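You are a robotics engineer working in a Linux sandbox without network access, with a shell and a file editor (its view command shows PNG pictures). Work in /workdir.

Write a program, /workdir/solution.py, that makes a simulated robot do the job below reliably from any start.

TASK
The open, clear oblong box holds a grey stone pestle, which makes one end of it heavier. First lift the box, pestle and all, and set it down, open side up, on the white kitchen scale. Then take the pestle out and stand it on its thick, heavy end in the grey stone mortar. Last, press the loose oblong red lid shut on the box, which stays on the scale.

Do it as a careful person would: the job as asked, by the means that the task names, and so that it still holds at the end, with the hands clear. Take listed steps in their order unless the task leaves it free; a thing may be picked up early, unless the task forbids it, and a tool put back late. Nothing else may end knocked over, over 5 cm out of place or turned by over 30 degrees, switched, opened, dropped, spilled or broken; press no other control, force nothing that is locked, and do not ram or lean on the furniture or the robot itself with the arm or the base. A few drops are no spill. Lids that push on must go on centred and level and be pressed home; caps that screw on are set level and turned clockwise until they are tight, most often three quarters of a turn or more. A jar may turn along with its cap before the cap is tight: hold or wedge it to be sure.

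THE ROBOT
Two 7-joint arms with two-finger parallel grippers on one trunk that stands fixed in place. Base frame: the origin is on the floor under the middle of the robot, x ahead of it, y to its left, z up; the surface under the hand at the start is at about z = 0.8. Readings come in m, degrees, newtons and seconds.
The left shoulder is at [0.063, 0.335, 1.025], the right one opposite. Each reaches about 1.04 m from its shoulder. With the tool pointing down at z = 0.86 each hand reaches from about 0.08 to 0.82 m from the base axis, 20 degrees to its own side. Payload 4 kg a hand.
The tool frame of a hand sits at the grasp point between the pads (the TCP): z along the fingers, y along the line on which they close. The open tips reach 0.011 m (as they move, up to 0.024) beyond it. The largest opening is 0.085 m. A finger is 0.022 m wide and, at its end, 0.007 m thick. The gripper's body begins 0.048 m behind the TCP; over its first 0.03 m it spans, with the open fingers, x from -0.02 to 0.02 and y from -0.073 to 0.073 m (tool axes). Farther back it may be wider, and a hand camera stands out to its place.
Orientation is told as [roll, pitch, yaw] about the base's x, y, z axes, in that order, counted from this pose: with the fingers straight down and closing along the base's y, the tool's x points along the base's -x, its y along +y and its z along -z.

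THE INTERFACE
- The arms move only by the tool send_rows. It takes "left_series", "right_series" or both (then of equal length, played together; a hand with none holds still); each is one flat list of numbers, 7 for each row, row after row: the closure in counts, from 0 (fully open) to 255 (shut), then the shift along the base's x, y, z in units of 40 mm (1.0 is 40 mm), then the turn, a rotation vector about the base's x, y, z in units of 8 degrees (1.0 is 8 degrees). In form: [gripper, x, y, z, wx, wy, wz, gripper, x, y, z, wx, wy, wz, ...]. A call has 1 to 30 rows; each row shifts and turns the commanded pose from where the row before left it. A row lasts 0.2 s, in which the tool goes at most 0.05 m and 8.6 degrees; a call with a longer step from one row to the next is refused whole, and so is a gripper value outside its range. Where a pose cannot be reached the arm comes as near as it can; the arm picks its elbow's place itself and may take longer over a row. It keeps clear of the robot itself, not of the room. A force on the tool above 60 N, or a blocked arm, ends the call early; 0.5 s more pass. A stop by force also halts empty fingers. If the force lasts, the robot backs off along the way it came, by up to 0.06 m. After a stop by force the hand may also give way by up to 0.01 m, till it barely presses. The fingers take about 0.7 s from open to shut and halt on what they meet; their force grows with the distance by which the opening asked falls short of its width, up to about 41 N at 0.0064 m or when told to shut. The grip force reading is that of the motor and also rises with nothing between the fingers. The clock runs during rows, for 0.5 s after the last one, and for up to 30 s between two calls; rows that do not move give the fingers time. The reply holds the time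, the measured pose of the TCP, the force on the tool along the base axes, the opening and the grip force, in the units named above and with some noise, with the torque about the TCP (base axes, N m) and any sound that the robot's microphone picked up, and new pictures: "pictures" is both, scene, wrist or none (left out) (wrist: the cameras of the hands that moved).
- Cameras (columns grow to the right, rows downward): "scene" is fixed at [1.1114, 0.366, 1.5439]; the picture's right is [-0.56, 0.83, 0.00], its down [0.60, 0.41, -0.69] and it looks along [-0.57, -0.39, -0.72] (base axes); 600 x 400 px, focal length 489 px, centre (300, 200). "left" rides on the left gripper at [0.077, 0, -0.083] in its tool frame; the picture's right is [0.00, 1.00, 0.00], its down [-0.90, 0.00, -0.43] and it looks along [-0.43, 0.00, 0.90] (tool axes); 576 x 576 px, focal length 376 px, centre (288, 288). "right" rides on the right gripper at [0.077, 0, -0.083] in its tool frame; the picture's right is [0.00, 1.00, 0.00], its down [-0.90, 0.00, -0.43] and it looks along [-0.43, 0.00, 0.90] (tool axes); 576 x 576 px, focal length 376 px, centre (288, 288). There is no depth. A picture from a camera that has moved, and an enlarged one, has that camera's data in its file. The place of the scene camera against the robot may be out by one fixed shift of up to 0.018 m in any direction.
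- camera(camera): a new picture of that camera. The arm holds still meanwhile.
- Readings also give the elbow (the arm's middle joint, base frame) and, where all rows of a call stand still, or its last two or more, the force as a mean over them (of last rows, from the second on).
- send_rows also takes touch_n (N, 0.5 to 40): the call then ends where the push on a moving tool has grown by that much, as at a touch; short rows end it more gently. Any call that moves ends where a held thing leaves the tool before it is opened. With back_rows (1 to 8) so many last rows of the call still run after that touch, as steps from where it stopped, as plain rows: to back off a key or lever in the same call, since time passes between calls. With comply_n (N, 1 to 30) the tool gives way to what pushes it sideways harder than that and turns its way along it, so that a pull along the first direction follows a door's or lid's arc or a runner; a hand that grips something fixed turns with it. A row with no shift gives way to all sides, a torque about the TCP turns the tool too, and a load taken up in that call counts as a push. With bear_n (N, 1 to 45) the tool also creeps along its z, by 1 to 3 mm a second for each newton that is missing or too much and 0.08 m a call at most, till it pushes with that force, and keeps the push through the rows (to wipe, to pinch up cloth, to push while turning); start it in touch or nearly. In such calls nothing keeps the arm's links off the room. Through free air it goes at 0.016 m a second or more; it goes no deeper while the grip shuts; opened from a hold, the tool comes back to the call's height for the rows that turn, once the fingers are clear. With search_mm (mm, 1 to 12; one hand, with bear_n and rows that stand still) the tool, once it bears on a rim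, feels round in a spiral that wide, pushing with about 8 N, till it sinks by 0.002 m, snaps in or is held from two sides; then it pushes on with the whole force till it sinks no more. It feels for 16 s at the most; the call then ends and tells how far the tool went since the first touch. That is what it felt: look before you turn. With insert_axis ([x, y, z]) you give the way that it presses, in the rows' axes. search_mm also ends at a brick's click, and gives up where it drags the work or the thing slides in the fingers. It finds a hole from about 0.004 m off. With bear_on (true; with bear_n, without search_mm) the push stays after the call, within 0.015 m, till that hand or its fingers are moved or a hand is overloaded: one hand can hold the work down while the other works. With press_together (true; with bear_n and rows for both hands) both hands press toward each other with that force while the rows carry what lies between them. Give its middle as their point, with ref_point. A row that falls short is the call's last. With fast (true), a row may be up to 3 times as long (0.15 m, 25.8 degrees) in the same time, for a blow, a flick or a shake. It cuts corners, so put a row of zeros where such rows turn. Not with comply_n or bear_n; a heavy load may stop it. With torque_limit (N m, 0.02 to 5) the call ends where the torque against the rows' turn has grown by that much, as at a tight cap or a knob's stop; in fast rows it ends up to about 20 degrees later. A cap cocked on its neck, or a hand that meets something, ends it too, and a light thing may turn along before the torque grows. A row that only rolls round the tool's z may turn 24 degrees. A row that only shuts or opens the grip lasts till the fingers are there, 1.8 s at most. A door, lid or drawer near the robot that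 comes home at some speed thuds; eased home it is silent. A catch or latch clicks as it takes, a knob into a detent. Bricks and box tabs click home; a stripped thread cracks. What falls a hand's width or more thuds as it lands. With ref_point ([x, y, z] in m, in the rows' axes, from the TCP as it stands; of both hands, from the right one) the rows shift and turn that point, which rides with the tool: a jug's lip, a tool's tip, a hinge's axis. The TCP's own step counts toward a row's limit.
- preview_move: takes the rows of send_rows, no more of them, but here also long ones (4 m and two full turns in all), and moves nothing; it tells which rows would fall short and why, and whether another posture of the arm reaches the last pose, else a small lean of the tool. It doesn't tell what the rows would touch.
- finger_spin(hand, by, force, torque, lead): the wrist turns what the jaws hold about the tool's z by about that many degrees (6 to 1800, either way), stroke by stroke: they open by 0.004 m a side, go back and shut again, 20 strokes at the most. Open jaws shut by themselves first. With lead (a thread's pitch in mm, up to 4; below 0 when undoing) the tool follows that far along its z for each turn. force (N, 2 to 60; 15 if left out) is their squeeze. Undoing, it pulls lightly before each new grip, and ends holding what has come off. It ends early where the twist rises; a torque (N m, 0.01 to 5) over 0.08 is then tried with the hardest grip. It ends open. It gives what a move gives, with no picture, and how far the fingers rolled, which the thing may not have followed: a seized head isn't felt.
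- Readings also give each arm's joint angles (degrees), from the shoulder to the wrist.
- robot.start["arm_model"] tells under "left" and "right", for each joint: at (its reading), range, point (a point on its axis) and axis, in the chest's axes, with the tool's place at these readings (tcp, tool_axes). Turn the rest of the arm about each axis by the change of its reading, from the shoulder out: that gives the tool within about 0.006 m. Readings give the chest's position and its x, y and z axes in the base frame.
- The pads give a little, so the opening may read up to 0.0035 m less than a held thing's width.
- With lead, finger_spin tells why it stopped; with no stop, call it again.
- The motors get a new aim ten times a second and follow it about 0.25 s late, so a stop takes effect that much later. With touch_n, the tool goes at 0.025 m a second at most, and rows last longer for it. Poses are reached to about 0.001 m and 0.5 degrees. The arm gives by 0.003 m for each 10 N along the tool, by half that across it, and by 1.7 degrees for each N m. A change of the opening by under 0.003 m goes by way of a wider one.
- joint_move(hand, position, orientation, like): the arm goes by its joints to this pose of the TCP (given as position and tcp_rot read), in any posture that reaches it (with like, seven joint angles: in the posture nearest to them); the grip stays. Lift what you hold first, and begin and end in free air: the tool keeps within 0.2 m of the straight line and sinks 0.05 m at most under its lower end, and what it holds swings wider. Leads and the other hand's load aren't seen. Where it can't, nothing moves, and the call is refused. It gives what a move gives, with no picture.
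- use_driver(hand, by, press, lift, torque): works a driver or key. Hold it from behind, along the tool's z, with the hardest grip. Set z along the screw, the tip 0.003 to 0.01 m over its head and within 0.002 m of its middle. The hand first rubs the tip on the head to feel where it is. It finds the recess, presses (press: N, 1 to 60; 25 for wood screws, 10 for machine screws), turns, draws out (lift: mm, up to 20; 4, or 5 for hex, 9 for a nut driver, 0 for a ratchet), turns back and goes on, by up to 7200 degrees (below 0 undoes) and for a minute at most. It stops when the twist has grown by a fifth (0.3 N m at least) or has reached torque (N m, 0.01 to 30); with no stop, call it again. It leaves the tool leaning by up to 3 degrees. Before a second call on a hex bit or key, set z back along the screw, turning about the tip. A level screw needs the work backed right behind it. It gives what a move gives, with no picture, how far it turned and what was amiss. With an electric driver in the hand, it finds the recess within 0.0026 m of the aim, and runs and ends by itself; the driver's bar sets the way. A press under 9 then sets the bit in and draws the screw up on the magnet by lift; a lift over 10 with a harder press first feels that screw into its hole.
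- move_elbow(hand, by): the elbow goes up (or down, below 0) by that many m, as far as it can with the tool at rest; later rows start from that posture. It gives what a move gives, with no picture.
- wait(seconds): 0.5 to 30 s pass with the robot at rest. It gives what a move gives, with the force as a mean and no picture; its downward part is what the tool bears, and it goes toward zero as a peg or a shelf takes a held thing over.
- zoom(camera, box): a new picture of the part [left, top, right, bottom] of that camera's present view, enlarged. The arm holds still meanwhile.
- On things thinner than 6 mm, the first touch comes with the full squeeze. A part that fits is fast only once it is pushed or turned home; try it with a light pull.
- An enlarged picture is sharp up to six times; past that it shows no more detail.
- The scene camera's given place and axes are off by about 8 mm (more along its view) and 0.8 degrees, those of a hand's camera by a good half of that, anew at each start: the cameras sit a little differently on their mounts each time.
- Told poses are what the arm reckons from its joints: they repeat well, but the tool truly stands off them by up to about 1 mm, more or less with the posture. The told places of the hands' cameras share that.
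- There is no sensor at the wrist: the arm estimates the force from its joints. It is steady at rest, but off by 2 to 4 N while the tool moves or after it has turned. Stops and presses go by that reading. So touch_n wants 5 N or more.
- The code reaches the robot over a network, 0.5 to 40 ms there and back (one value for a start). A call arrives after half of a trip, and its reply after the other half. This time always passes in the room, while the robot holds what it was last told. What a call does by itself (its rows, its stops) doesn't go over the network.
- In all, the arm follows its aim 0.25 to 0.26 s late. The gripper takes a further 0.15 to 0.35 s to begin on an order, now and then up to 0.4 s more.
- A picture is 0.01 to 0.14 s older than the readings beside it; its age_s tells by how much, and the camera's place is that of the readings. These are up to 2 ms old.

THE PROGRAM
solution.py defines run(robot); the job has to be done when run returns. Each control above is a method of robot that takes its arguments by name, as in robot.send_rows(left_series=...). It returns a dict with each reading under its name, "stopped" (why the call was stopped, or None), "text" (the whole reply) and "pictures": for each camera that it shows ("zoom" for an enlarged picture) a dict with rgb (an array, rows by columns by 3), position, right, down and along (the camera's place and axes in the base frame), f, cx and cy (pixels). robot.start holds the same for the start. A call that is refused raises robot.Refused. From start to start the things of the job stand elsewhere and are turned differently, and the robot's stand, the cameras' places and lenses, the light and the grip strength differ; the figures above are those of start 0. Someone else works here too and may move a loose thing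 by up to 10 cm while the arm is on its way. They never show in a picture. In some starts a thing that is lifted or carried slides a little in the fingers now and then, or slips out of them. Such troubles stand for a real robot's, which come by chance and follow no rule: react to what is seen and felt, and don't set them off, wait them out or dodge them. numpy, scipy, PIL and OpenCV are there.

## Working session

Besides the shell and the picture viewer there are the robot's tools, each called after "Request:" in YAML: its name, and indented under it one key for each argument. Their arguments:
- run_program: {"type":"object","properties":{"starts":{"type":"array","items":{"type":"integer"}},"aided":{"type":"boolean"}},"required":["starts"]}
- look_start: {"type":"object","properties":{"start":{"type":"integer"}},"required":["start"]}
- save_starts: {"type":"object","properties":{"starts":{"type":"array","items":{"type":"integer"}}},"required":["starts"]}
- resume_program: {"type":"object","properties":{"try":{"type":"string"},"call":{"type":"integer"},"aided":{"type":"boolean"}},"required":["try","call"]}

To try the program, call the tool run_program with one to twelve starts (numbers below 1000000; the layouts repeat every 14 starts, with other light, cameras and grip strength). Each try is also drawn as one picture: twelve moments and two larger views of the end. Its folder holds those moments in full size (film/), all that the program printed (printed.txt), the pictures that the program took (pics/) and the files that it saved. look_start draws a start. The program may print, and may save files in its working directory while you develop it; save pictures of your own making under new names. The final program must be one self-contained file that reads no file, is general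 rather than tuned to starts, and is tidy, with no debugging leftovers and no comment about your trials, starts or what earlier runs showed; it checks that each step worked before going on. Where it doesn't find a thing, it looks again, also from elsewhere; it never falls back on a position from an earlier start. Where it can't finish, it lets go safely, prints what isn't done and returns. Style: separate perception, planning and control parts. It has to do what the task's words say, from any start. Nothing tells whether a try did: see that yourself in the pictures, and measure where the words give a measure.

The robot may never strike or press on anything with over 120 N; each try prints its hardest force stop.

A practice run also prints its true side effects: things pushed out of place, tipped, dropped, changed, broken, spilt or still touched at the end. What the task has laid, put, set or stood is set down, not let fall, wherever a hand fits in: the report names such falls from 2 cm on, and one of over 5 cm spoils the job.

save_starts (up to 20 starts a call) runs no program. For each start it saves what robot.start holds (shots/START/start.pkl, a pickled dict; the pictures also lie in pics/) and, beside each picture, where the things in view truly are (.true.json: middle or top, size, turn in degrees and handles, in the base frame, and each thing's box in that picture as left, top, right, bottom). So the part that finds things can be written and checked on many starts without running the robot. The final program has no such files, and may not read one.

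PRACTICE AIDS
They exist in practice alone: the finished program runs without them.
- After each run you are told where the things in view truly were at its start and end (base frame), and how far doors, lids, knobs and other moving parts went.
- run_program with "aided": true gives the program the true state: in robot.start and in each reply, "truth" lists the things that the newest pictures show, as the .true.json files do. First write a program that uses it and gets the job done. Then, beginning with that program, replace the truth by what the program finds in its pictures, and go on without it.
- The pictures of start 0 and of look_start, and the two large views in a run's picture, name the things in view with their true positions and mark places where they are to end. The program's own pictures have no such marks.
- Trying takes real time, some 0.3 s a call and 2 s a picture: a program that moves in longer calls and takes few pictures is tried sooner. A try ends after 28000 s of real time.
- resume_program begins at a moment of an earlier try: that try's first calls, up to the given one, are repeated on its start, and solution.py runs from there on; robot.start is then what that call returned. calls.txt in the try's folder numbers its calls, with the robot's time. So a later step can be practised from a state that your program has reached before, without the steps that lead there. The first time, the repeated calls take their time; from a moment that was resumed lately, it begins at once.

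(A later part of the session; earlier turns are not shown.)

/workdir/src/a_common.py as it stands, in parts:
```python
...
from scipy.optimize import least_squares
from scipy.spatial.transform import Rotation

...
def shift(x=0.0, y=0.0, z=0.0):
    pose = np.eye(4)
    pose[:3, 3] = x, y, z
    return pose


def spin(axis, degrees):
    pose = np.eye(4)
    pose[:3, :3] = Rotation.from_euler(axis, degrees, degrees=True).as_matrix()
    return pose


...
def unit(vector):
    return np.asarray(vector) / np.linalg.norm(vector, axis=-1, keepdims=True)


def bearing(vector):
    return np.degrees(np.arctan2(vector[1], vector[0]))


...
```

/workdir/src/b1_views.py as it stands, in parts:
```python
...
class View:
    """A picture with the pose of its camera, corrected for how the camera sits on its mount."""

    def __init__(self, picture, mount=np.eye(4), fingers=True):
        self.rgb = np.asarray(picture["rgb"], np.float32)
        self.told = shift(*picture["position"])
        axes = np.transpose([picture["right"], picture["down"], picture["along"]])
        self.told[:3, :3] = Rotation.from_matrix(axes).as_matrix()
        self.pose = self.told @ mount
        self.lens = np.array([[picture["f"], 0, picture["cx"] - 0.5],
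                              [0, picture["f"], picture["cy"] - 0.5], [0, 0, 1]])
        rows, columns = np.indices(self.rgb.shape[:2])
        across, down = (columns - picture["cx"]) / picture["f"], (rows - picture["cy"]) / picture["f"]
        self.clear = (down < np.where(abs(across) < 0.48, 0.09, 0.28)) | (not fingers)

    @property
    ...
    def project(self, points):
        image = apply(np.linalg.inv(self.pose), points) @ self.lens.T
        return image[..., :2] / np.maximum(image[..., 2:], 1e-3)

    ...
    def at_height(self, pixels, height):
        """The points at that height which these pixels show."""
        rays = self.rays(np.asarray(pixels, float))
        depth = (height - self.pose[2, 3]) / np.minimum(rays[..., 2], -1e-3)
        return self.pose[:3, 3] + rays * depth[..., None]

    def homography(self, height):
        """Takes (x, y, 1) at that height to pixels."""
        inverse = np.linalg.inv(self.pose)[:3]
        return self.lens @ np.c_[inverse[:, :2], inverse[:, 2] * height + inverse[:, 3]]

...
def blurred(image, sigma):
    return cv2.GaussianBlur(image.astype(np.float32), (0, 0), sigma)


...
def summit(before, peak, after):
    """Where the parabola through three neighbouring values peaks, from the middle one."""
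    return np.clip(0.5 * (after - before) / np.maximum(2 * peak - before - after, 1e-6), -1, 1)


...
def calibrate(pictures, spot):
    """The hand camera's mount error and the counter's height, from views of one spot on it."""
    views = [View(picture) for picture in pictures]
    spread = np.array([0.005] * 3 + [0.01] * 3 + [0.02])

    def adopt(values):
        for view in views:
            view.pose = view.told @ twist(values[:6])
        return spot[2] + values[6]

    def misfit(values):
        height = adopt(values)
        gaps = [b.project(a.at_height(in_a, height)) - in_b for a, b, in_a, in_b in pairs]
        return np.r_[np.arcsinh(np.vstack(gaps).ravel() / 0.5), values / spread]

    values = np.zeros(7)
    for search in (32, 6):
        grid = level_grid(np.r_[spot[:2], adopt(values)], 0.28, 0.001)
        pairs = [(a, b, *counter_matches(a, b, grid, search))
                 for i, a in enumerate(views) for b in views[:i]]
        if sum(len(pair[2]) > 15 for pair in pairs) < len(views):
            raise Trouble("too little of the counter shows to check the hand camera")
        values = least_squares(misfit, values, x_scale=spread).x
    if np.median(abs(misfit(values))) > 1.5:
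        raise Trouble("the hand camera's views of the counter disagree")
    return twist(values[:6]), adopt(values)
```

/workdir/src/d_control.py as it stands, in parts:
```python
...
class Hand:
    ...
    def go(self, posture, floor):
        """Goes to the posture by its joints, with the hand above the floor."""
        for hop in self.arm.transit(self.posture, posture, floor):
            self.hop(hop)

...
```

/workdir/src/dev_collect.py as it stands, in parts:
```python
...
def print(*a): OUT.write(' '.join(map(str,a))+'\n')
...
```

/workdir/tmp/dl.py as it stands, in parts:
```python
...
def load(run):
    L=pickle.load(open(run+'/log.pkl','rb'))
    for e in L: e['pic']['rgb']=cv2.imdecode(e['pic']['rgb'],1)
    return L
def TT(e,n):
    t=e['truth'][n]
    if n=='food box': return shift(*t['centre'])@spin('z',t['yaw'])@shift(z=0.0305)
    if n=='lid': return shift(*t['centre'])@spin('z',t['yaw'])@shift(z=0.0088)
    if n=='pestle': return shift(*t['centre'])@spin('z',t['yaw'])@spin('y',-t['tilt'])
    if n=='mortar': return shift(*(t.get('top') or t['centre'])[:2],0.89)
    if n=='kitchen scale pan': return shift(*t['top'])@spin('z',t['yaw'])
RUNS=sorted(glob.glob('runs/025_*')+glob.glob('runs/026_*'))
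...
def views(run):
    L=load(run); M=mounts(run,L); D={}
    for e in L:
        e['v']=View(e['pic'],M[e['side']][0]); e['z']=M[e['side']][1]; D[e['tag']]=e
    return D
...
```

```bash
cd /workdir && cat > src/b2_stereo.py <<'E'


def stereo(first, second, counter):
    """The points above the counter that two views agree on, as rows of place and colour."""
    def mean(image):
        return cv2.blur(image, (7, 7))

    def normalised(view):
        image = blurred(view.grey, 0.6)
        image = image - mean(image)
        return image / np.sqrt(mean(image * image) + 9) * view.clear

    eye = first.pose[:3, 3]
    drops = eye[2] - counter + 0.02, max(eye[2] - counter - 0.19, 0.12)
    sweep = second.project([first.at_height(first.lens[:2, 2], eye[2] - drop) for drop in drops])
    drops = 1 / np.linspace(*np.reciprocal(drops), int(np.linalg.norm(sweep[1] - sweep[0]) / 0.8) + 5)
    pattern, other = normalised(first), normalised(second)
    power = mean(pattern * pattern) + 0.05
    scores = []
    for height in eye[2] - drops:
        warp = first.homography(height) @ np.linalg.inv(second.homography(height))
        warped = cv2.warpPerspective(other, warp, pattern.shape[::-1])
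        scores.append(mean(pattern * warped) / np.sqrt(power * (mean(warped * warped) + 0.05)))
    scores = np.array(scores)
    best = scores[1:-1].argmax(0) + 1
    peak = [np.take_along_axis(scores, best[None] + step, 0)[0] for step in (-1, 0, 1)]
    np.put_along_axis(scores, np.clip(best + np.arange(-3, 4)[:, None, None], 0, len(drops) - 1), 0, 0)
    sure = first.clear & (peak[1] > np.maximum(0.7, scores.max(0) + 0.1))
    levels = np.where(sure, best, -9).astype(np.int16)
    cv2.filterSpeckles(levels, -9, 40, 1)
    rows, columns = np.nonzero(levels > 0)
    drop = np.interp((best + summit(*peak))[rows, columns], np.arange(len(drops)), drops)
    flat = drop[abs(eye[2] - drop - counter) < 0.008]
    if len(flat) > 3000:
        drop *= (eye[2] - counter) / np.median(flat)
    cloud = np.c_[first.at_height(np.c_[columns, rows], eye[2] - drop), first.rgb[rows, columns]]
    return cloud[cloud[:, 2] > counter + 0.008]


def thinned(points, cell):
    """One point for each cube of that size."""
    return points[np.unique(np.round(points[:, :3] / cell), axis=0, return_index=True)[1]]


def stone_points(cloud):
    colours = cloud[:, 3:]
    return thinned(cloud[np.ptp(colours, axis=1) < 0.3 * colours.max(1) + 8, :3], 0.003)


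class Turned:
    """A shape turned about its z axis, given by (radius, height) points of its section."""

    CELL, HALF = 0.0005, 240

    def __init__(self, section):
        self.section = np.array(section)
        solid = np.zeros((2 * self.HALF, self.HALF), np.uint8)
        cv2.fillPoly(solid, [np.int32(np.round(self.section / self.CELL + [0, self.HALF]))], 1)
        self.field = self.CELL * (ndimage.distance_transform_edt(1 - solid)
                                  - ndimage.distance_transform_edt(solid) + solid)

    def distance(self, points, centres, axes):
        """From each point to the surface, less than 0 inside; also how far along the axis it is."""
        offsets = points - centres[..., None, :]
        along = (offsets * axes[..., None, :]).sum(-1)
        radius = np.sqrt(np.maximum((offsets ** 2).sum(-1) - along ** 2, 0))
        cells = [along / self.CELL + self.HALF, radius / self.CELL]
        return ndimage.map_coordinates(self.field, cells, order=1, mode="nearest"), along

    def merit(self, points, centres, axes):
        """Counts the points on the surface, less those just off it."""
        gaps = abs(self.distance(points, centres, axes)[0])
        return (gaps < 0.0025).sum(-1) - 0.5 * ((gaps > 0.004) & (gaps < 0.012)).sum(-1)

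    def settle(self, points, centre, axis, upright=False):
        """The centre and the axis nearby that put the surface through the points."""
        def placed(values):
            return centre + values[:3], axis if upright else unit(axis + values[3:] / 0.05)

        points = points[abs(self.distance(points, centre, axis)[0]) < 0.015]
        values = np.zeros(6)
        for softness in (0.003, 0.001):
            values = least_squares(lambda v: np.r_[self.distance(points, *placed(v))[0], 0.01 * v],
                                   values, loss="arctan", f_scale=softness, max_nfev=30).x
        return placed(values)


PESTLE_HALF = 0.0755
PESTLE = Turned([(0, -PESTLE_HALF), (0.006, -PESTLE_HALF), (0.009, -0.069), (0.0102, -0.02),
                 (0.0108, -0.003), (0.0125, 0.01), (0.0195, 0.052), (0.0158, 0.07),
                 (0.011, PESTLE_HALF), (0, PESTLE_HALF)])
MORTAR_HEIGHT, MORTAR_FLOOR = 0.09, 0.024
MORTAR = Turned([(0, -0.066), (0.032, -0.066), (0.048, -0.043), (0.05, 0), (0.0535, 0.003),
                 (0.0575, 0.004), (0.0615, 0.003), (0.065, 0), (0.063, -0.05), (0.045, -0.09),
                 (0, -0.09)])
UP = np.array([0.0, 0.0, 1.0])


def find_mortar(cloud, counter):
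    """The middle of the mortar's rim, or None."""
    points = stone_points(cloud)
    rim = points[abs(points[:, 2] - counter - MORTAR_HEIGHT) < 0.008]
    if len(rim) < 60:
        return None
    random = np.random.default_rng(0)
    angles = random.uniform(0, 2 * np.pi, 6000)
    votes = random.choice(rim, 6000) + 0.0575 * np.c_[np.cos(angles), np.sin(angles), 0 * angles]
    cells, counts = np.unique(np.round(votes[:, :2] / 0.008), axis=0, return_counts=True)
    centres = np.insert(cells[np.argsort(-counts)[:40]] * 0.008, 2, counter + MORTAR_HEIGHT, axis=1)
    centre = centres[MORTAR.merit(points, centres, UP).argmax()]
    centre = MORTAR.settle(points, centre, UP, upright=True)[0]
    gaps, depth = MORTAR.distance(points, centre, UP)
    on = abs(gaps) < 0.003
    around = np.unique(bearing((points[on & (depth > -0.005)] - centre).T) // 20)
    if DEBUG: return centre, len(around), (on & (depth < -0.015)).sum(), MORTAR.merit(points, centre, UP)
    whole = len(around) >= 11 and (on & (depth < -0.015)).sum() > 100
    return centre if whole and abs(centre[2] - counter - MORTAR_HEIGHT) < 0.01 else None


def find_pestle(cloud, eye, mortar=None):
    """The pestle's pose, with x toward its thick end and y level, or None."""
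    points = stone_points(cloud)
    if mortar is not None:
        points = points[MORTAR.distance(points, mortar, UP)[0] > 0.005]
    if len(points) < 80:
        return None
    random = np.random.default_rng(0)
    cores = points + 0.012 * unit(points - eye)
    ends = random.choice(cores, (20000, 2))
    ends = ends[abs(np.linalg.norm(ends[:, 1] - ends[:, 0], axis=1) - 0.09) < 0.04]
    between = ends[:, :1] + np.linspace(0.1, 0.9, 9)[:, None] * (ends[:, 1:] - ends[:, :1])
    crowd = KDTree(cores).query_ball_point(between, 0.008, return_length=True)
    ends = ends[np.argsort(-np.sqrt(crowd).sum(1) - 5 * crowd.min(1))[:60]]
    axes = np.repeat(unit(ends[:, 1] - ends[:, 0]), 7, axis=0)
    centres = np.repeat(ends.mean(1), 7, axis=0) + axes * np.resize(np.linspace(-0.03, 0.03, 7), len(axes))[:, None]
    fits = [PESTLE.settle(points, centres[i], way * axes[i]) for way in (1, -1)
            for i in np.argsort(-PESTLE.merit(points, centres, way * axes))[:3]]
    if not fits:
        return None
    centre, axis = max(fits, key=lambda fit: PESTLE.merit(points, *fit))
    gaps, along = PESTLE.distance(points, centre, axis)
    length = (np.histogram(along[abs(gaps) < 0.0025], 15, (-PESTLE_HALF, PESTLE_HALF))[0] > 5).sum()
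    pose = shift(*centre) @ spin("z", bearing(axis)) @ spin("y", -np.degrees(np.arcsin(axis[2])))
    if DEBUG: return pose, length, PESTLE.merit(points, centre, axis)
    return pose if length >= 11 and PESTLE.merit(points, centre, axis) > 150 else None
E
sed -i 's/^from scipy.spatial.transform import Rotation/from scipy.spatial import KDTree\nfrom scipy.spatial.transform import Rotation/' src/a_common.py
python3 - <<'E'
s=open('/workdir/src/b1_views.py').read()
s=s.replace("def __init__(self, picture, mount=np.eye(4), fingers=True):","def __init__(self, picture, mount=np.eye(4), opening=None):")
s=s.replace('''        self.clear = (down < np.where(abs(across) < 0.48, 0.09, 0.28)) | (not fingers)
''','''        self.clear = np.ones(rows.shape, bool)
        if opening is not None:
            self.clear = down < np.select([abs(across) < 3.5 * opening - 0.03, abs(across) < 0.48],
                                          [0.6, 0.09], 0.28)
''')
s=s.replace("views = [View(picture) for picture in pictures]","views = [View(picture, opening=0) for picture in pictures]")
open('/workdir/src/b1_views.py','w').write(s)
s=open('/workdir/tmp/dl.py').read()
s=s.replace("View(e['pic'],M[e['side']][0])","View(e['pic'],M[e['side']][0],e['width'])")
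open('/workdir/tmp/dl.py','w').write(s+"DEBUG=False\n")
E
cat > tmp/clouds.py <<'E'
exec(open('tmp/dl.py').read())
out={}
for run in RUNS:
    D=views(run)
    for t in ['survey_near','survey_far','mortar','pestle','pestle_on','stood']:
        if t+'2' not in D: continue
        a,b=D[t]['v'],D[t+'2']['v']
        out[run,t]=dict(P=stereo(a,b,D[t]['z']).astype(np.float32),truth=D[t]['truth'],z=D[t]['z'],cam=a.pose)
pickle.dump(out,open('tmp/clouds.pkl','wb'))
E
time python3 tmp/clouds.py
cat > tmp/v10.py <<'E'
exec(open('tmp/dl.py').read())
DEBUG=True
for (run,t),e in pickle.load(open('tmp/clouds.pkl','rb')).items():
    t0=time.time(); c=e['P'].astype(float); m=find_mortar(c,e['z']); s='%s %-11s'%(run[9:],t); mm=None
    if m is not None:
        s+=' M %s %d %d %d'%(((m[0]-TT(e,'mortar')[:3,3])*1e3).round(1),*m[1:])
        if m[1]>=11 and m[2]>100: mm=m[0]
    t1=time.time(); p=find_pestle(c,e['cam'][:3,3],mm)
    if p is not None:
        T=TT(e,'pestle'); s+=' | P %s %.1f %d %d'%(((p[0][:3,3]-T[:3,3])@T[:3,:3]*1e3).round(1),np.degrees(np.arccos(p[0][:3,0]@T[:3,0])),*p[1:])
    print(s,'t %.1f %.1f'%(t1-t0,time.time()-t1))
E
python3 tmp/v10.py
```

```text
start0 survey_near | P [201.9 -81.  -95.8] 164.4 15 387 t 0.0 1.1
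start0 survey_far  M [-1.   0.3  0. ] 18 1178 2181 | P [-126.9  484.    11.7] 88.7 15 317 t 0.1 1.0
start0 mortar      M [-0.4  0.3  0.4] 18 1357 2419 | P [-120.6  506.7   12.5] 89.2 11 145 t 0.1 0.4
start0 pestle      | P [ 0.3 -0.5  1. ] 0.8 15 732 t 0.0 0.8
start0 pestle_on   M [-463.8  127.9    1.9] 3 179 84 | P [-0.4  0.7 -0.8] 0.4 15 734 t 0.1 0.9
start7 survey_near | P [ 190.1  -79.1 -100.7] 163.8 15 315 t 0.0 1.3
start7 survey_far  M [ 4.6 -0.7  1.6] 17 534 657 | P [136.   32.  -89.2] 93.9 15 285 t 0.2 1.2
start7 mortar      M [ 1.6  0.4 -0.8] 18 1237 2106 | P [-128.   481.8   10.9] 90.0 14 280 t 0.1 0.4
start7 pestle      | P [ 0.  -0.4  0.2] 1.2 15 687 t 0.0 0.6
start7 pestle_on   M [-329.7  -12.1   -6.3] 3 251 95 | P [-0.9 -0.1  0.3] 0.8 15 781 t 0.1 0.9
start7 stood       M [ 0.7  0.2 -1.1] 6 218 501 | P [ -96.6   40.9 -221.7] 92.3 13 292 t 0.1 0.8
start100 survey_near | P [ 219.5  -80.  -106.9] 22.1 15 350 t 0.0 1.1
start100 survey_far  M [ 1.8  0.8 -0.8] 18 936 1672 | P [-11.   -0.7  -0.6] 1.5 11 271 t 0.2 1.1
start100 mortar      M [ 1.9  1.  -0.3] 18 1366 2397 | P [-108.6  488.2  -11.7] 87.6 9 77 t 0.1 0.4
start100 pestle      | P [0.2 0.4 0.9] 0.8 15 744 t 0.0 0.8
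start101 survey_near M [-659.7  314.5    2.7] 1 0 31 | P [ 292.7   27.6 -134.4] 98.4 15 357 t 0.1 1.0
start101 survey_far  M [ 2.6 -2.6 -0.8] 18 994 1438 | P [138.   61.1 -88.8] 98.6 15 276 t 0.2 1.1
start101 mortar      M [ 1.3 -0.1  0.1] 18 1422 2515 | P [-107.9  506.9  -14.3] 91.1 4 59 t 0.1 0.3
start101 pestle      | P [-1.6  0.1  1.4] 0.8 15 736 t 0.0 0.7
start101 pestle_on   M [-456.2  207.5   -1.8] 3 209 35 | P [ 1.4  0.8 -1.6] 0.5 15 711 t 0.2 0.9
start101 stood       M [ 1.7  2.  -1.2] 6 389 705 | P [-1.1  0.5 -2. ] 12.0 15 291 t 0.1 1.2
start102 survey_near | P [ 229.5  -79.8 -110.9] 168.5 13 281 t 0.0 1.3
start102 survey_far  M [3.  2.8 1.6] 18 448 791 | P [-15.3   1.2  -1. ] 2.6 9 321 t 0.2 1.7
start102 mortar      M [1.2 1.9 0.5] 18 662 1475 | P [-127.9  470.3   17. ] 96.1 13 287 t 0.1 0.7
start102 pestle      | P [-1.3  0.7  2.1] 0.5 15 734 t 0.0 1.0
start102 pestle_on   M [-410.1   61.4    2.1] 2 115 85 | P [-1.   1.7 -0.2] 1.0 15 782 t 0.2 1.5
start103 survey_near M [ 0.9 -0.6  2.1] 4 451 622 | P [ 204.6  -77.5 -104.7] 22.7 15 318 t 0.1 1.4
start103 survey_far  M [ 0.4 -1.4 -0.4] 18 1060 2137 | P [-419.5  171.4  115.6] 158.1 13 253 t 0.2 1.1
start103 mortar      M [ 0.4 -2.2 -0.4] 18 1212 2305 | P [-122.9  507.    11.8] 93.8 15 230 t 0.2 0.6
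start103 pestle      | P [0.5 1.7 0.2] 0.4 15 762 t 0.0 0.9
start104 survey_near | P [ 215.3  -81.3 -105.9] 23.0 15 316 t 0.0 1.5
start104 survey_far  M [ 0.5 -1.6 -0.4] 18 1161 2052 | P [-8.9  0.6 -0.4] 1.3 11 337 t 0.2 1.7
start104 mortar      M [ 0.7 -2.5  0.1] 18 1243 2366 | P [-125.4  501.2   16.4] 94.0 15 316 t 0.1 0.7
start104 pestle      | P [ 1.1 -0.2  0.4] 0.5 15 755 t 0.0 1.8
start106 survey_near | P [ 201.5  -80.8 -101.3] 163.2 15 368 t 0.0 1.6
start106 survey_far  M [ 0.7 -4.1 -2.8] 18 1195 2252 | P [139.2   4.4 -83.5] 94.0 15 312 t 0.2 1.4
start106 mortar      M [-1.  -2.3 -0.4] 18 1094 1986 | P [-119.3  528.4   13.7] 93.2 11 145 t 0.1 0.5
start106 pestle      | P [ 2.  1. -0.] 0.8 15 733 t 0.0 1.0
start106 pestle_on   M [-471.6  223.    -0.9] 3 213 82 | P [-1.8 -0.5 -0.3] 0.2 15 717 t 0.1 1.0
start106 stood       M [ 0.1 -2.  -0.4] 8 399 645 | P [  78.3 -193.6 -246.7] 88.0 15 198 t 0.1 1.7
start109 survey_near M [-703.4 -274.3   -3.6] 3 71 86 | P [-2.4 -0.3  0.6] 0.8 15 551 t 0.1 1.3
start109 survey_far  M [0.1 2.  0.1] 18 1270 2266 | P [136.2  21.6 -86.2] 87.0 15 304 t 0.2 1.0
start109 mortar      M [-0.6  1.2 -0.1] 18 1486 2443 | P [202.6 115.1 -96.1] 176.9 5 90 t 0.1 0.4
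start109 pestle      | P [-1.2 -0.6  0.6] 0.5 15 682 t 0.0 0.7
start109 pestle_on   M [-430.1 -247.8    2.7] 4 183 74 | P [-0.8 -0.4  0.7] 0.3 15 699 t 0.1 0.8
start109 stood       M [ 1.5  1.5 -0.4] 6 387 723 | P [-45.6  -0.5   6.6] 173.6 10 170 t 0.1 0.7
real	0m41.901s
user	0m45.336s
sys	0m7.169s
Traceback (most recent call last):
  File "/workdir/tmp/v10.py", line 6, in <module>
    s+=' M %s %d %d %d'%(((m[0]-TT(e,'mortar')[:3,3])*1e3).round(1),*m[1:])
                                ~~^^^^^^^^^^^^
  File "<string>", line 10, in TT
KeyError: 'mortar'
```

```bash
cd /workdir && for r in runs/026_*; do echo $r; grep -h -A2 -E "box (pinch|lifted)" $r/out.txt | grep -E "box|stop" | sed -E 's/ q \[.*//' | cut -c1-110; grep -h -E "pestle (at|lifted|above|down)|lid (at|pinch|over)" $r/out.txt | sed -E 's/ q \[.*//; s/\[[^]]*\] w/w/' | tr '\n' ';' ; echo; done | cut -c1-420
```

```text
runs/026_start100
50s box pinch left [0.6129 0.2467 0.8575] w 0.0071 F [-1.1  0.5  5.7]
51s box lifted left [0.6117 0.2486 0.9102] w 0.0 F [0.6 0.7 0.6]
   T food box [0.647, 0.223, 0.83] -139.0 0

runs/026_start101
39s box pinch left [0.6482 0.282  0.8566] w 0.0076 F [1.1 0.4 3.7]
40s box lifted left [0.6464 0.2838 0.9091] w 0.0067 F [ 0.8 -0.1 -5.7]
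   T food box [0.68, 0.263, 0.882] -139.0 7
81s pestle at right w 0.0431 F [-0.5 -0.2  2.3];84s pestle lifted right w 0.0283 F [-1.1 -0.6 -3.2];98s pestle above right w 0.0283 F [ 0.7  1.1 -4.2];100s pestle down right w 0.0283 F [1.3 0.  1.2];127s lid at left w 0.0241 F [-0.8 -0.2  2.7];128s lid pinch left w 0.012 F [-0.9  0.2  3. ];131s lid over left w 0.012 F [ 0.3  1.  -3.5];
runs/026_start102
52s box pinch left [0.6828 0.1768 0.8564] w 0.0077 F [-0.1 -2.5  2.9]
53s box lifted left [0.681  0.1784 0.9095] w 0.0071 F [-0.4 -1.  -4.8]
   T food box [0.714, 0.158, 0.88] -139.0 10
90s pestle at right w 0.0428 F [1.4 0.3 0. ];    snap(h,'pestle_grip'); h.move(p[3],speed=0.15); snap(h,'pestle_lifted'); info(h,'pestle lifted',e); tr('food box','pestle');
runs/026_start103
52s box pinch left [0.6129 0.2466 0.8579] w 0.0073 F [-0.5 -1.1  6.3]
54s box lifted left [0.6112 0.2482 0.91  ] w 0.0 F [-2.1  0.  -0.7]
   T food box [0.647, 0.219, 0.83] -133.0 0

runs/026_start104
45s box pinch left [0.6485 0.2115 0.8577] w 0.0072 F [ 0.3 -2.   4.6]
46s box lifted left [0.6466 0.2132 0.9106] w 0.0092 F [-2.3  0.3  0.5]
   T food box [0.665, 0.201, 0.845] -139.0 31

runs/026_start106
52s box pinch left [0.6479 0.2817 0.858 ] w 0.0071 F [ 2.2 -1.9  3. ]
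53s box lifted left [0.6457 0.2845 0.909 ] w 0.0068 F [ 0.2 -0.7 -6.4]
   T food box [0.68, 0.264, 0.882] -139.0 7
95s pestle at right w 0.0432 F [-0.5 -0.5  1.1];99s pestle lifted right w 0.0284 F [ 0.6  2.5 -2.4];113s pestle above right w 0.0284 F [-0.3  3.6 -3. ];116s pestle down right w 0.0284 F [ 2.2 -0.4  1.7];145s lid at left w 0.024 F [-2.9  0.5  1.8];146s lid pinch left w 0.0121 F [-1.4 -0.4  2.7];149s lid over left w 0.0121 F [-0.6  0.8 -3.5];
runs/026_start109
43s box pinch left [0.3585 0.6075 0.8573] w 0.0077 F [-1.4 -3.7  3.1]
44s box lifted left [0.3562 0.6075 0.9099] w 0.0068 F [-0.9 -0.6 -5.4]
   T food box [0.395, 0.617, 0.882] -94.0 7
65s pestle at left w 0.0428 F [ 2.5 -0.1 -0.8];69s pestle lifted left w 0.0285 F [-0.6 -1.3 -2.5];82s pestle above left w 0.0285 F [ 1.6 -1.6 -1. ];86s pestle down left w 0.0285 F [ 0.3  0.1 -1.2];110s lid at left w 0.0245 F [-0.9  0.5  4.6];111s lid pinch left w 0.0121 F [-1.5 -0.7  5.6];114s lid over left w 0.0121 F [0.3 3.1 0.7];
runs/026_start111
38s box pinch left [0.3081 0.6577 0.8556] w 0.008 F [ 1.  -1.2  2.5]
40s box lifted left [0.3065 0.6577 0.9094] w 0.0068 F [ 2.  -1.7 -6.8]
   T food box [0.346, 0.666, 0.882] -94.0 7
63s pestle at left w 0.0428 F [0.  1.2 0.3];66s pestle lifted left w 0.0284 F [ 0.1  0.6 -3.7];79s pestle above left w 0.0284 F [-1.1  0.2 -3.5];83s pestle down left w 0.0284 F [-0.9  0.8  1.2];105s lid at left w 0.024 F [-1.2 -0.7  3.3];106s lid pinch left w 0.012 F [-1.  -0.4  3.6];110s lid over left w 0.012 F [ 0.4 -0.6  0.1];
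runs/026_start99
53s box pinch left [0.6488 0.2112 0.8586] w 0.0067 F [0.7 0.1 4. ]
55s box lifted left [0.6465 0.2138 0.9091] w 0.0067 F [-1.   1.2 -5. ]
   T food box [0.68, 0.192, 0.881] -139.0 7
79s pestle at left w 0.0428 F [-0.7  0.9  1.3];83s pestle lifted left w 0.0283 F [ 0.4 -1.1 -5.1];97s pestle above left w 0.0279 F [-0.9 -3.5 -0.4];100s pestle down left w 0.0279 F [-0.8  0.8  3.9];123s lid at left w 0.0239 F [-1.   0.5  4.3];124s lid pinch left w 0.012 F [-0.2  0.2  4.3];127s lid over left w 0.012 F [-1.  -1.1 -1.1];
```

```bash
cd /workdir && grep -h -B1 "box down" runs/026_*/out.txt | sed -E 's/ q \[.*//' | cut -c1-120; grep -h -A1 -E "lid at|pestle at" runs/026_*/out.txt | sed -E 's/ q \[.*//' | grep -v "^--" | cut -c1-90 | head -24; grep -h -E "yaws|variant" runs/026_*/out.txt | cut -c1-200; python3 - <<'E'
import pickle
st=pickle.load(open('/workdir/shots/0/start.pkl','rb')); print(st.keys()); print({k:(v if k!='rgb' else v.shape) for k,v in st['pictures']['left'].items()})
E
```

```text
   stop send_rows row 11 (left hand): the force on the tool changed by as much as was asked; the 
48s box down left [0.5943 0.0301 0.8787] w 0.0067 F [ 0.5 -2.3 -5.2]
--
   stop send_rows row 11 (left hand): the force on the tool changed by as much as was asked; the 
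59s box down left [ 0.5569 -0.0774  0.8773] w 0.0068 F [ 1.1 -0.6  0.8]
--
   T kitchen scale pan [0.557, 0.051, 0.818] -135.0 None
61s box down left [0.5943 0.0275 0.8769] w 0.0068 F [0.4 0.7 6.8]
--
   stop send_rows row 11 (left hand): the force on the tool changed by as much as was asked; the 
50s box down left [0.4169 0.3689 0.8781] w 0.0068 F [-1.2 -0.6 -0.5]
--
   stop send_rows row 11 (left hand): the force on the tool changed by as much as was asked; the 
48s box down left [0.4497 0.4421 0.8779] w 0.0068 F [-1.  -0.2 -0.1]
--
   stop send_rows row 10 (left hand): the force on the tool changed by as much as was asked; the 
60s box down left [ 0.516  -0.0207  0.885 ] w 0.0071 F [-1.7 -0.9 -0.6]
81s pestle at right [0.5523 0.046  0.8697] w 0.0431 F [-0.5 -0.2  2.3]
   aim [0.5526 0.0453 0.8695]
127s lid at left [0.7302 0.0767 0.8491] w 0.0241 F [-0.8 -0.2  2.7]
   aim [0.7304 0.0768 0.8487]
90s pestle at right [ 0.5893 -0.0475  0.8695] w 0.0428 F [1.4 0.3 0. ]
   aim [ 0.589  -0.0474  0.8695]
95s pestle at right [0.5517 0.0423 0.8691] w 0.0432 F [-0.5 -0.5  1.1]
   aim [0.5526 0.0423 0.8695]
145s lid at left [0.7304 0.0762 0.8491] w 0.024 F [-2.9  0.5  1.8]
   aim [0.7304 0.0768 0.8487]
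65s pestle at left [0.4561 0.3892 0.8701] w 0.0428 F [ 2.5 -0.1 -0.8]
   aim [0.4564 0.3893 0.8695]
110s lid at left [0.5698 0.5212 0.8472] w 0.0245 F [-0.9  0.5  4.6]
   aim [0.57   0.521  0.8464]
63s pestle at left [0.4107 0.4219 0.8699] w 0.0428 F [0.  1.2 0.3]
   aim [0.4106 0.4217 0.8695]
105s lid at left [0.52   0.5703 0.8457] w 0.024 F [-1.2 -0.7  3.3]
   aim [0.52   0.571  0.8464]
79s pestle at left [ 0.5586 -0.0118  0.8692] w 0.0428 F [-0.7  0.9  1.3]
   aim [ 0.5578 -0.0116  0.8695]
123s lid at left [0.7306 0.007  0.8487] w 0.0239 F [-1.   0.5  4.3]
   aim [0.7304 0.0068 0.8487]
yaws [1.85 1.7  1.93 1.66 1.64 1.72 1.48 1.52 1.65  inf  inf  inf] {'left': np.float64(1.4439820238947254), 'right': np.float64(0.6076390804958193)} 1.1
yaws [4.08 3.44 3.65 1.77 1.69 1.74 1.5  1.63 1.79  inf  inf  inf] {'left': np.float64(3.1754334643499433), 'right': np.float64(0.6293504117717537)} 1.3
lid variant 27 lean -20
yaws [ inf 4.83 3.79 5.09  inf  inf  inf  inf  inf  inf  inf  inf] {'left': np.float64(4.2137797839590085), 'right': np.float64(1.011865407799181)} 1.0
yaws [0.54 0.39 0.62 1.46 0.72 0.59 0.64 1.32 1.45  inf  inf  inf] {'left': np.float64(0.13397774102534094), 'right': np.float64(0.4062021537848902)} 1.3
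yaws [2.35 1.67 1.93 1.27 1.52 2.07 1.86 1.66 1.49  inf  inf  inf] {'left': np.float64(1.3770425834934765), 'right': np.float64(0.017598321660680656)} 1.5
yaws [ inf  inf  inf 1.93 1.85 1.9  1.66 1.79 1.95  inf  inf  inf] {'left': np.float64(inf), 'right': np.float64(0.794129156960949)} 1.4
lid variant 27 lean -20
yaws [0.18 0.82 2.61  inf 2.42 0.67 0.18 1.24  inf  inf  inf 1.15] {'left': np.float64(0.00021271800598641588), 'right': np.float64(inf)} 1.4
lid variant 2 lean 0
yaws [0.62 1.23  inf  inf  inf 1.63 0.22 0.75 2.06  inf 2.85 1.6 ] {'left': np.float64(0.0005548939125675708), 'right': np.float64(inf)} 1.1
lid variant 3 lean 0
yaws [1.76 1.08 1.34 1.25 1.5  2.05 1.83 1.63 1.47  inf  inf  inf] {'left': np.float64(0.7887088534490223), 'right': np.float64(4.510429320286123e-05)} 1.6
lid variant 26 lean -20
dict_keys(['stopped', 'text', 'time', 'left_position', 'left_tcp_rot', 'left_wrist_force', 'left_moment', 'left_grip_width', 'left_grip_force', 'left_joint angles', 'left_elbow', 'right_position', 'right_tcp_rot', 'right_wrist_force', 'right_moment', 'right_grip_width', 'right_grip_force', 'right_joint angles', 'right_elbow', 'chest position', 'chest axes', 'pictures', 'arm_model'])
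{'position': array([0.438 , 0.3888, 1.1277]), 'right': array([ 1.4e-03,  1.0e+00, -8.0e-04]), 'down': array([ 9.024e-01, -9.000e-04,  4.309e-01]), 'along': array([ 0.4309, -0.0014, -0.9024]), 'f': 375.5, 'cx': 288.0, 'cy': 288.0, 'age_s': 0.032, 'rgb': (576, 576, 3)}
```

```bash
cd /workdir && ls -la src
```

```text
total 72
drwxr-xr-x 2 agent agent 4096 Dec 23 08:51 .
drwxr-xr-x 8 agent agent 4096 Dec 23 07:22 ..
-rw-r--r-- 1 agent agent 2173 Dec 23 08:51 a_common.py
-rw-r--r-- 1 agent agent 5772 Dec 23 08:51 b1_views.py
-rw-r--r-- 1 agent agent 7474 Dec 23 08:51 b2_stereo.py
-rw-r--r-- 1 agent agent 4610 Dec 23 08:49 b3_outlines.py
-rw-r--r-- 1 agent agent 3833 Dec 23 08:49 b4_rim.py
-rw-r--r-- 1 agent agent 7472 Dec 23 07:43 c_planning.py
-rw-r--r-- 1 agent agent 4637 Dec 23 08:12 d_control.py
-rw-r--r-- 1 agent agent 9764 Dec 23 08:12 dev_collect.py
-rw-r--r-- 1 agent agent 1635 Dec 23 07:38 dev_model.py
```

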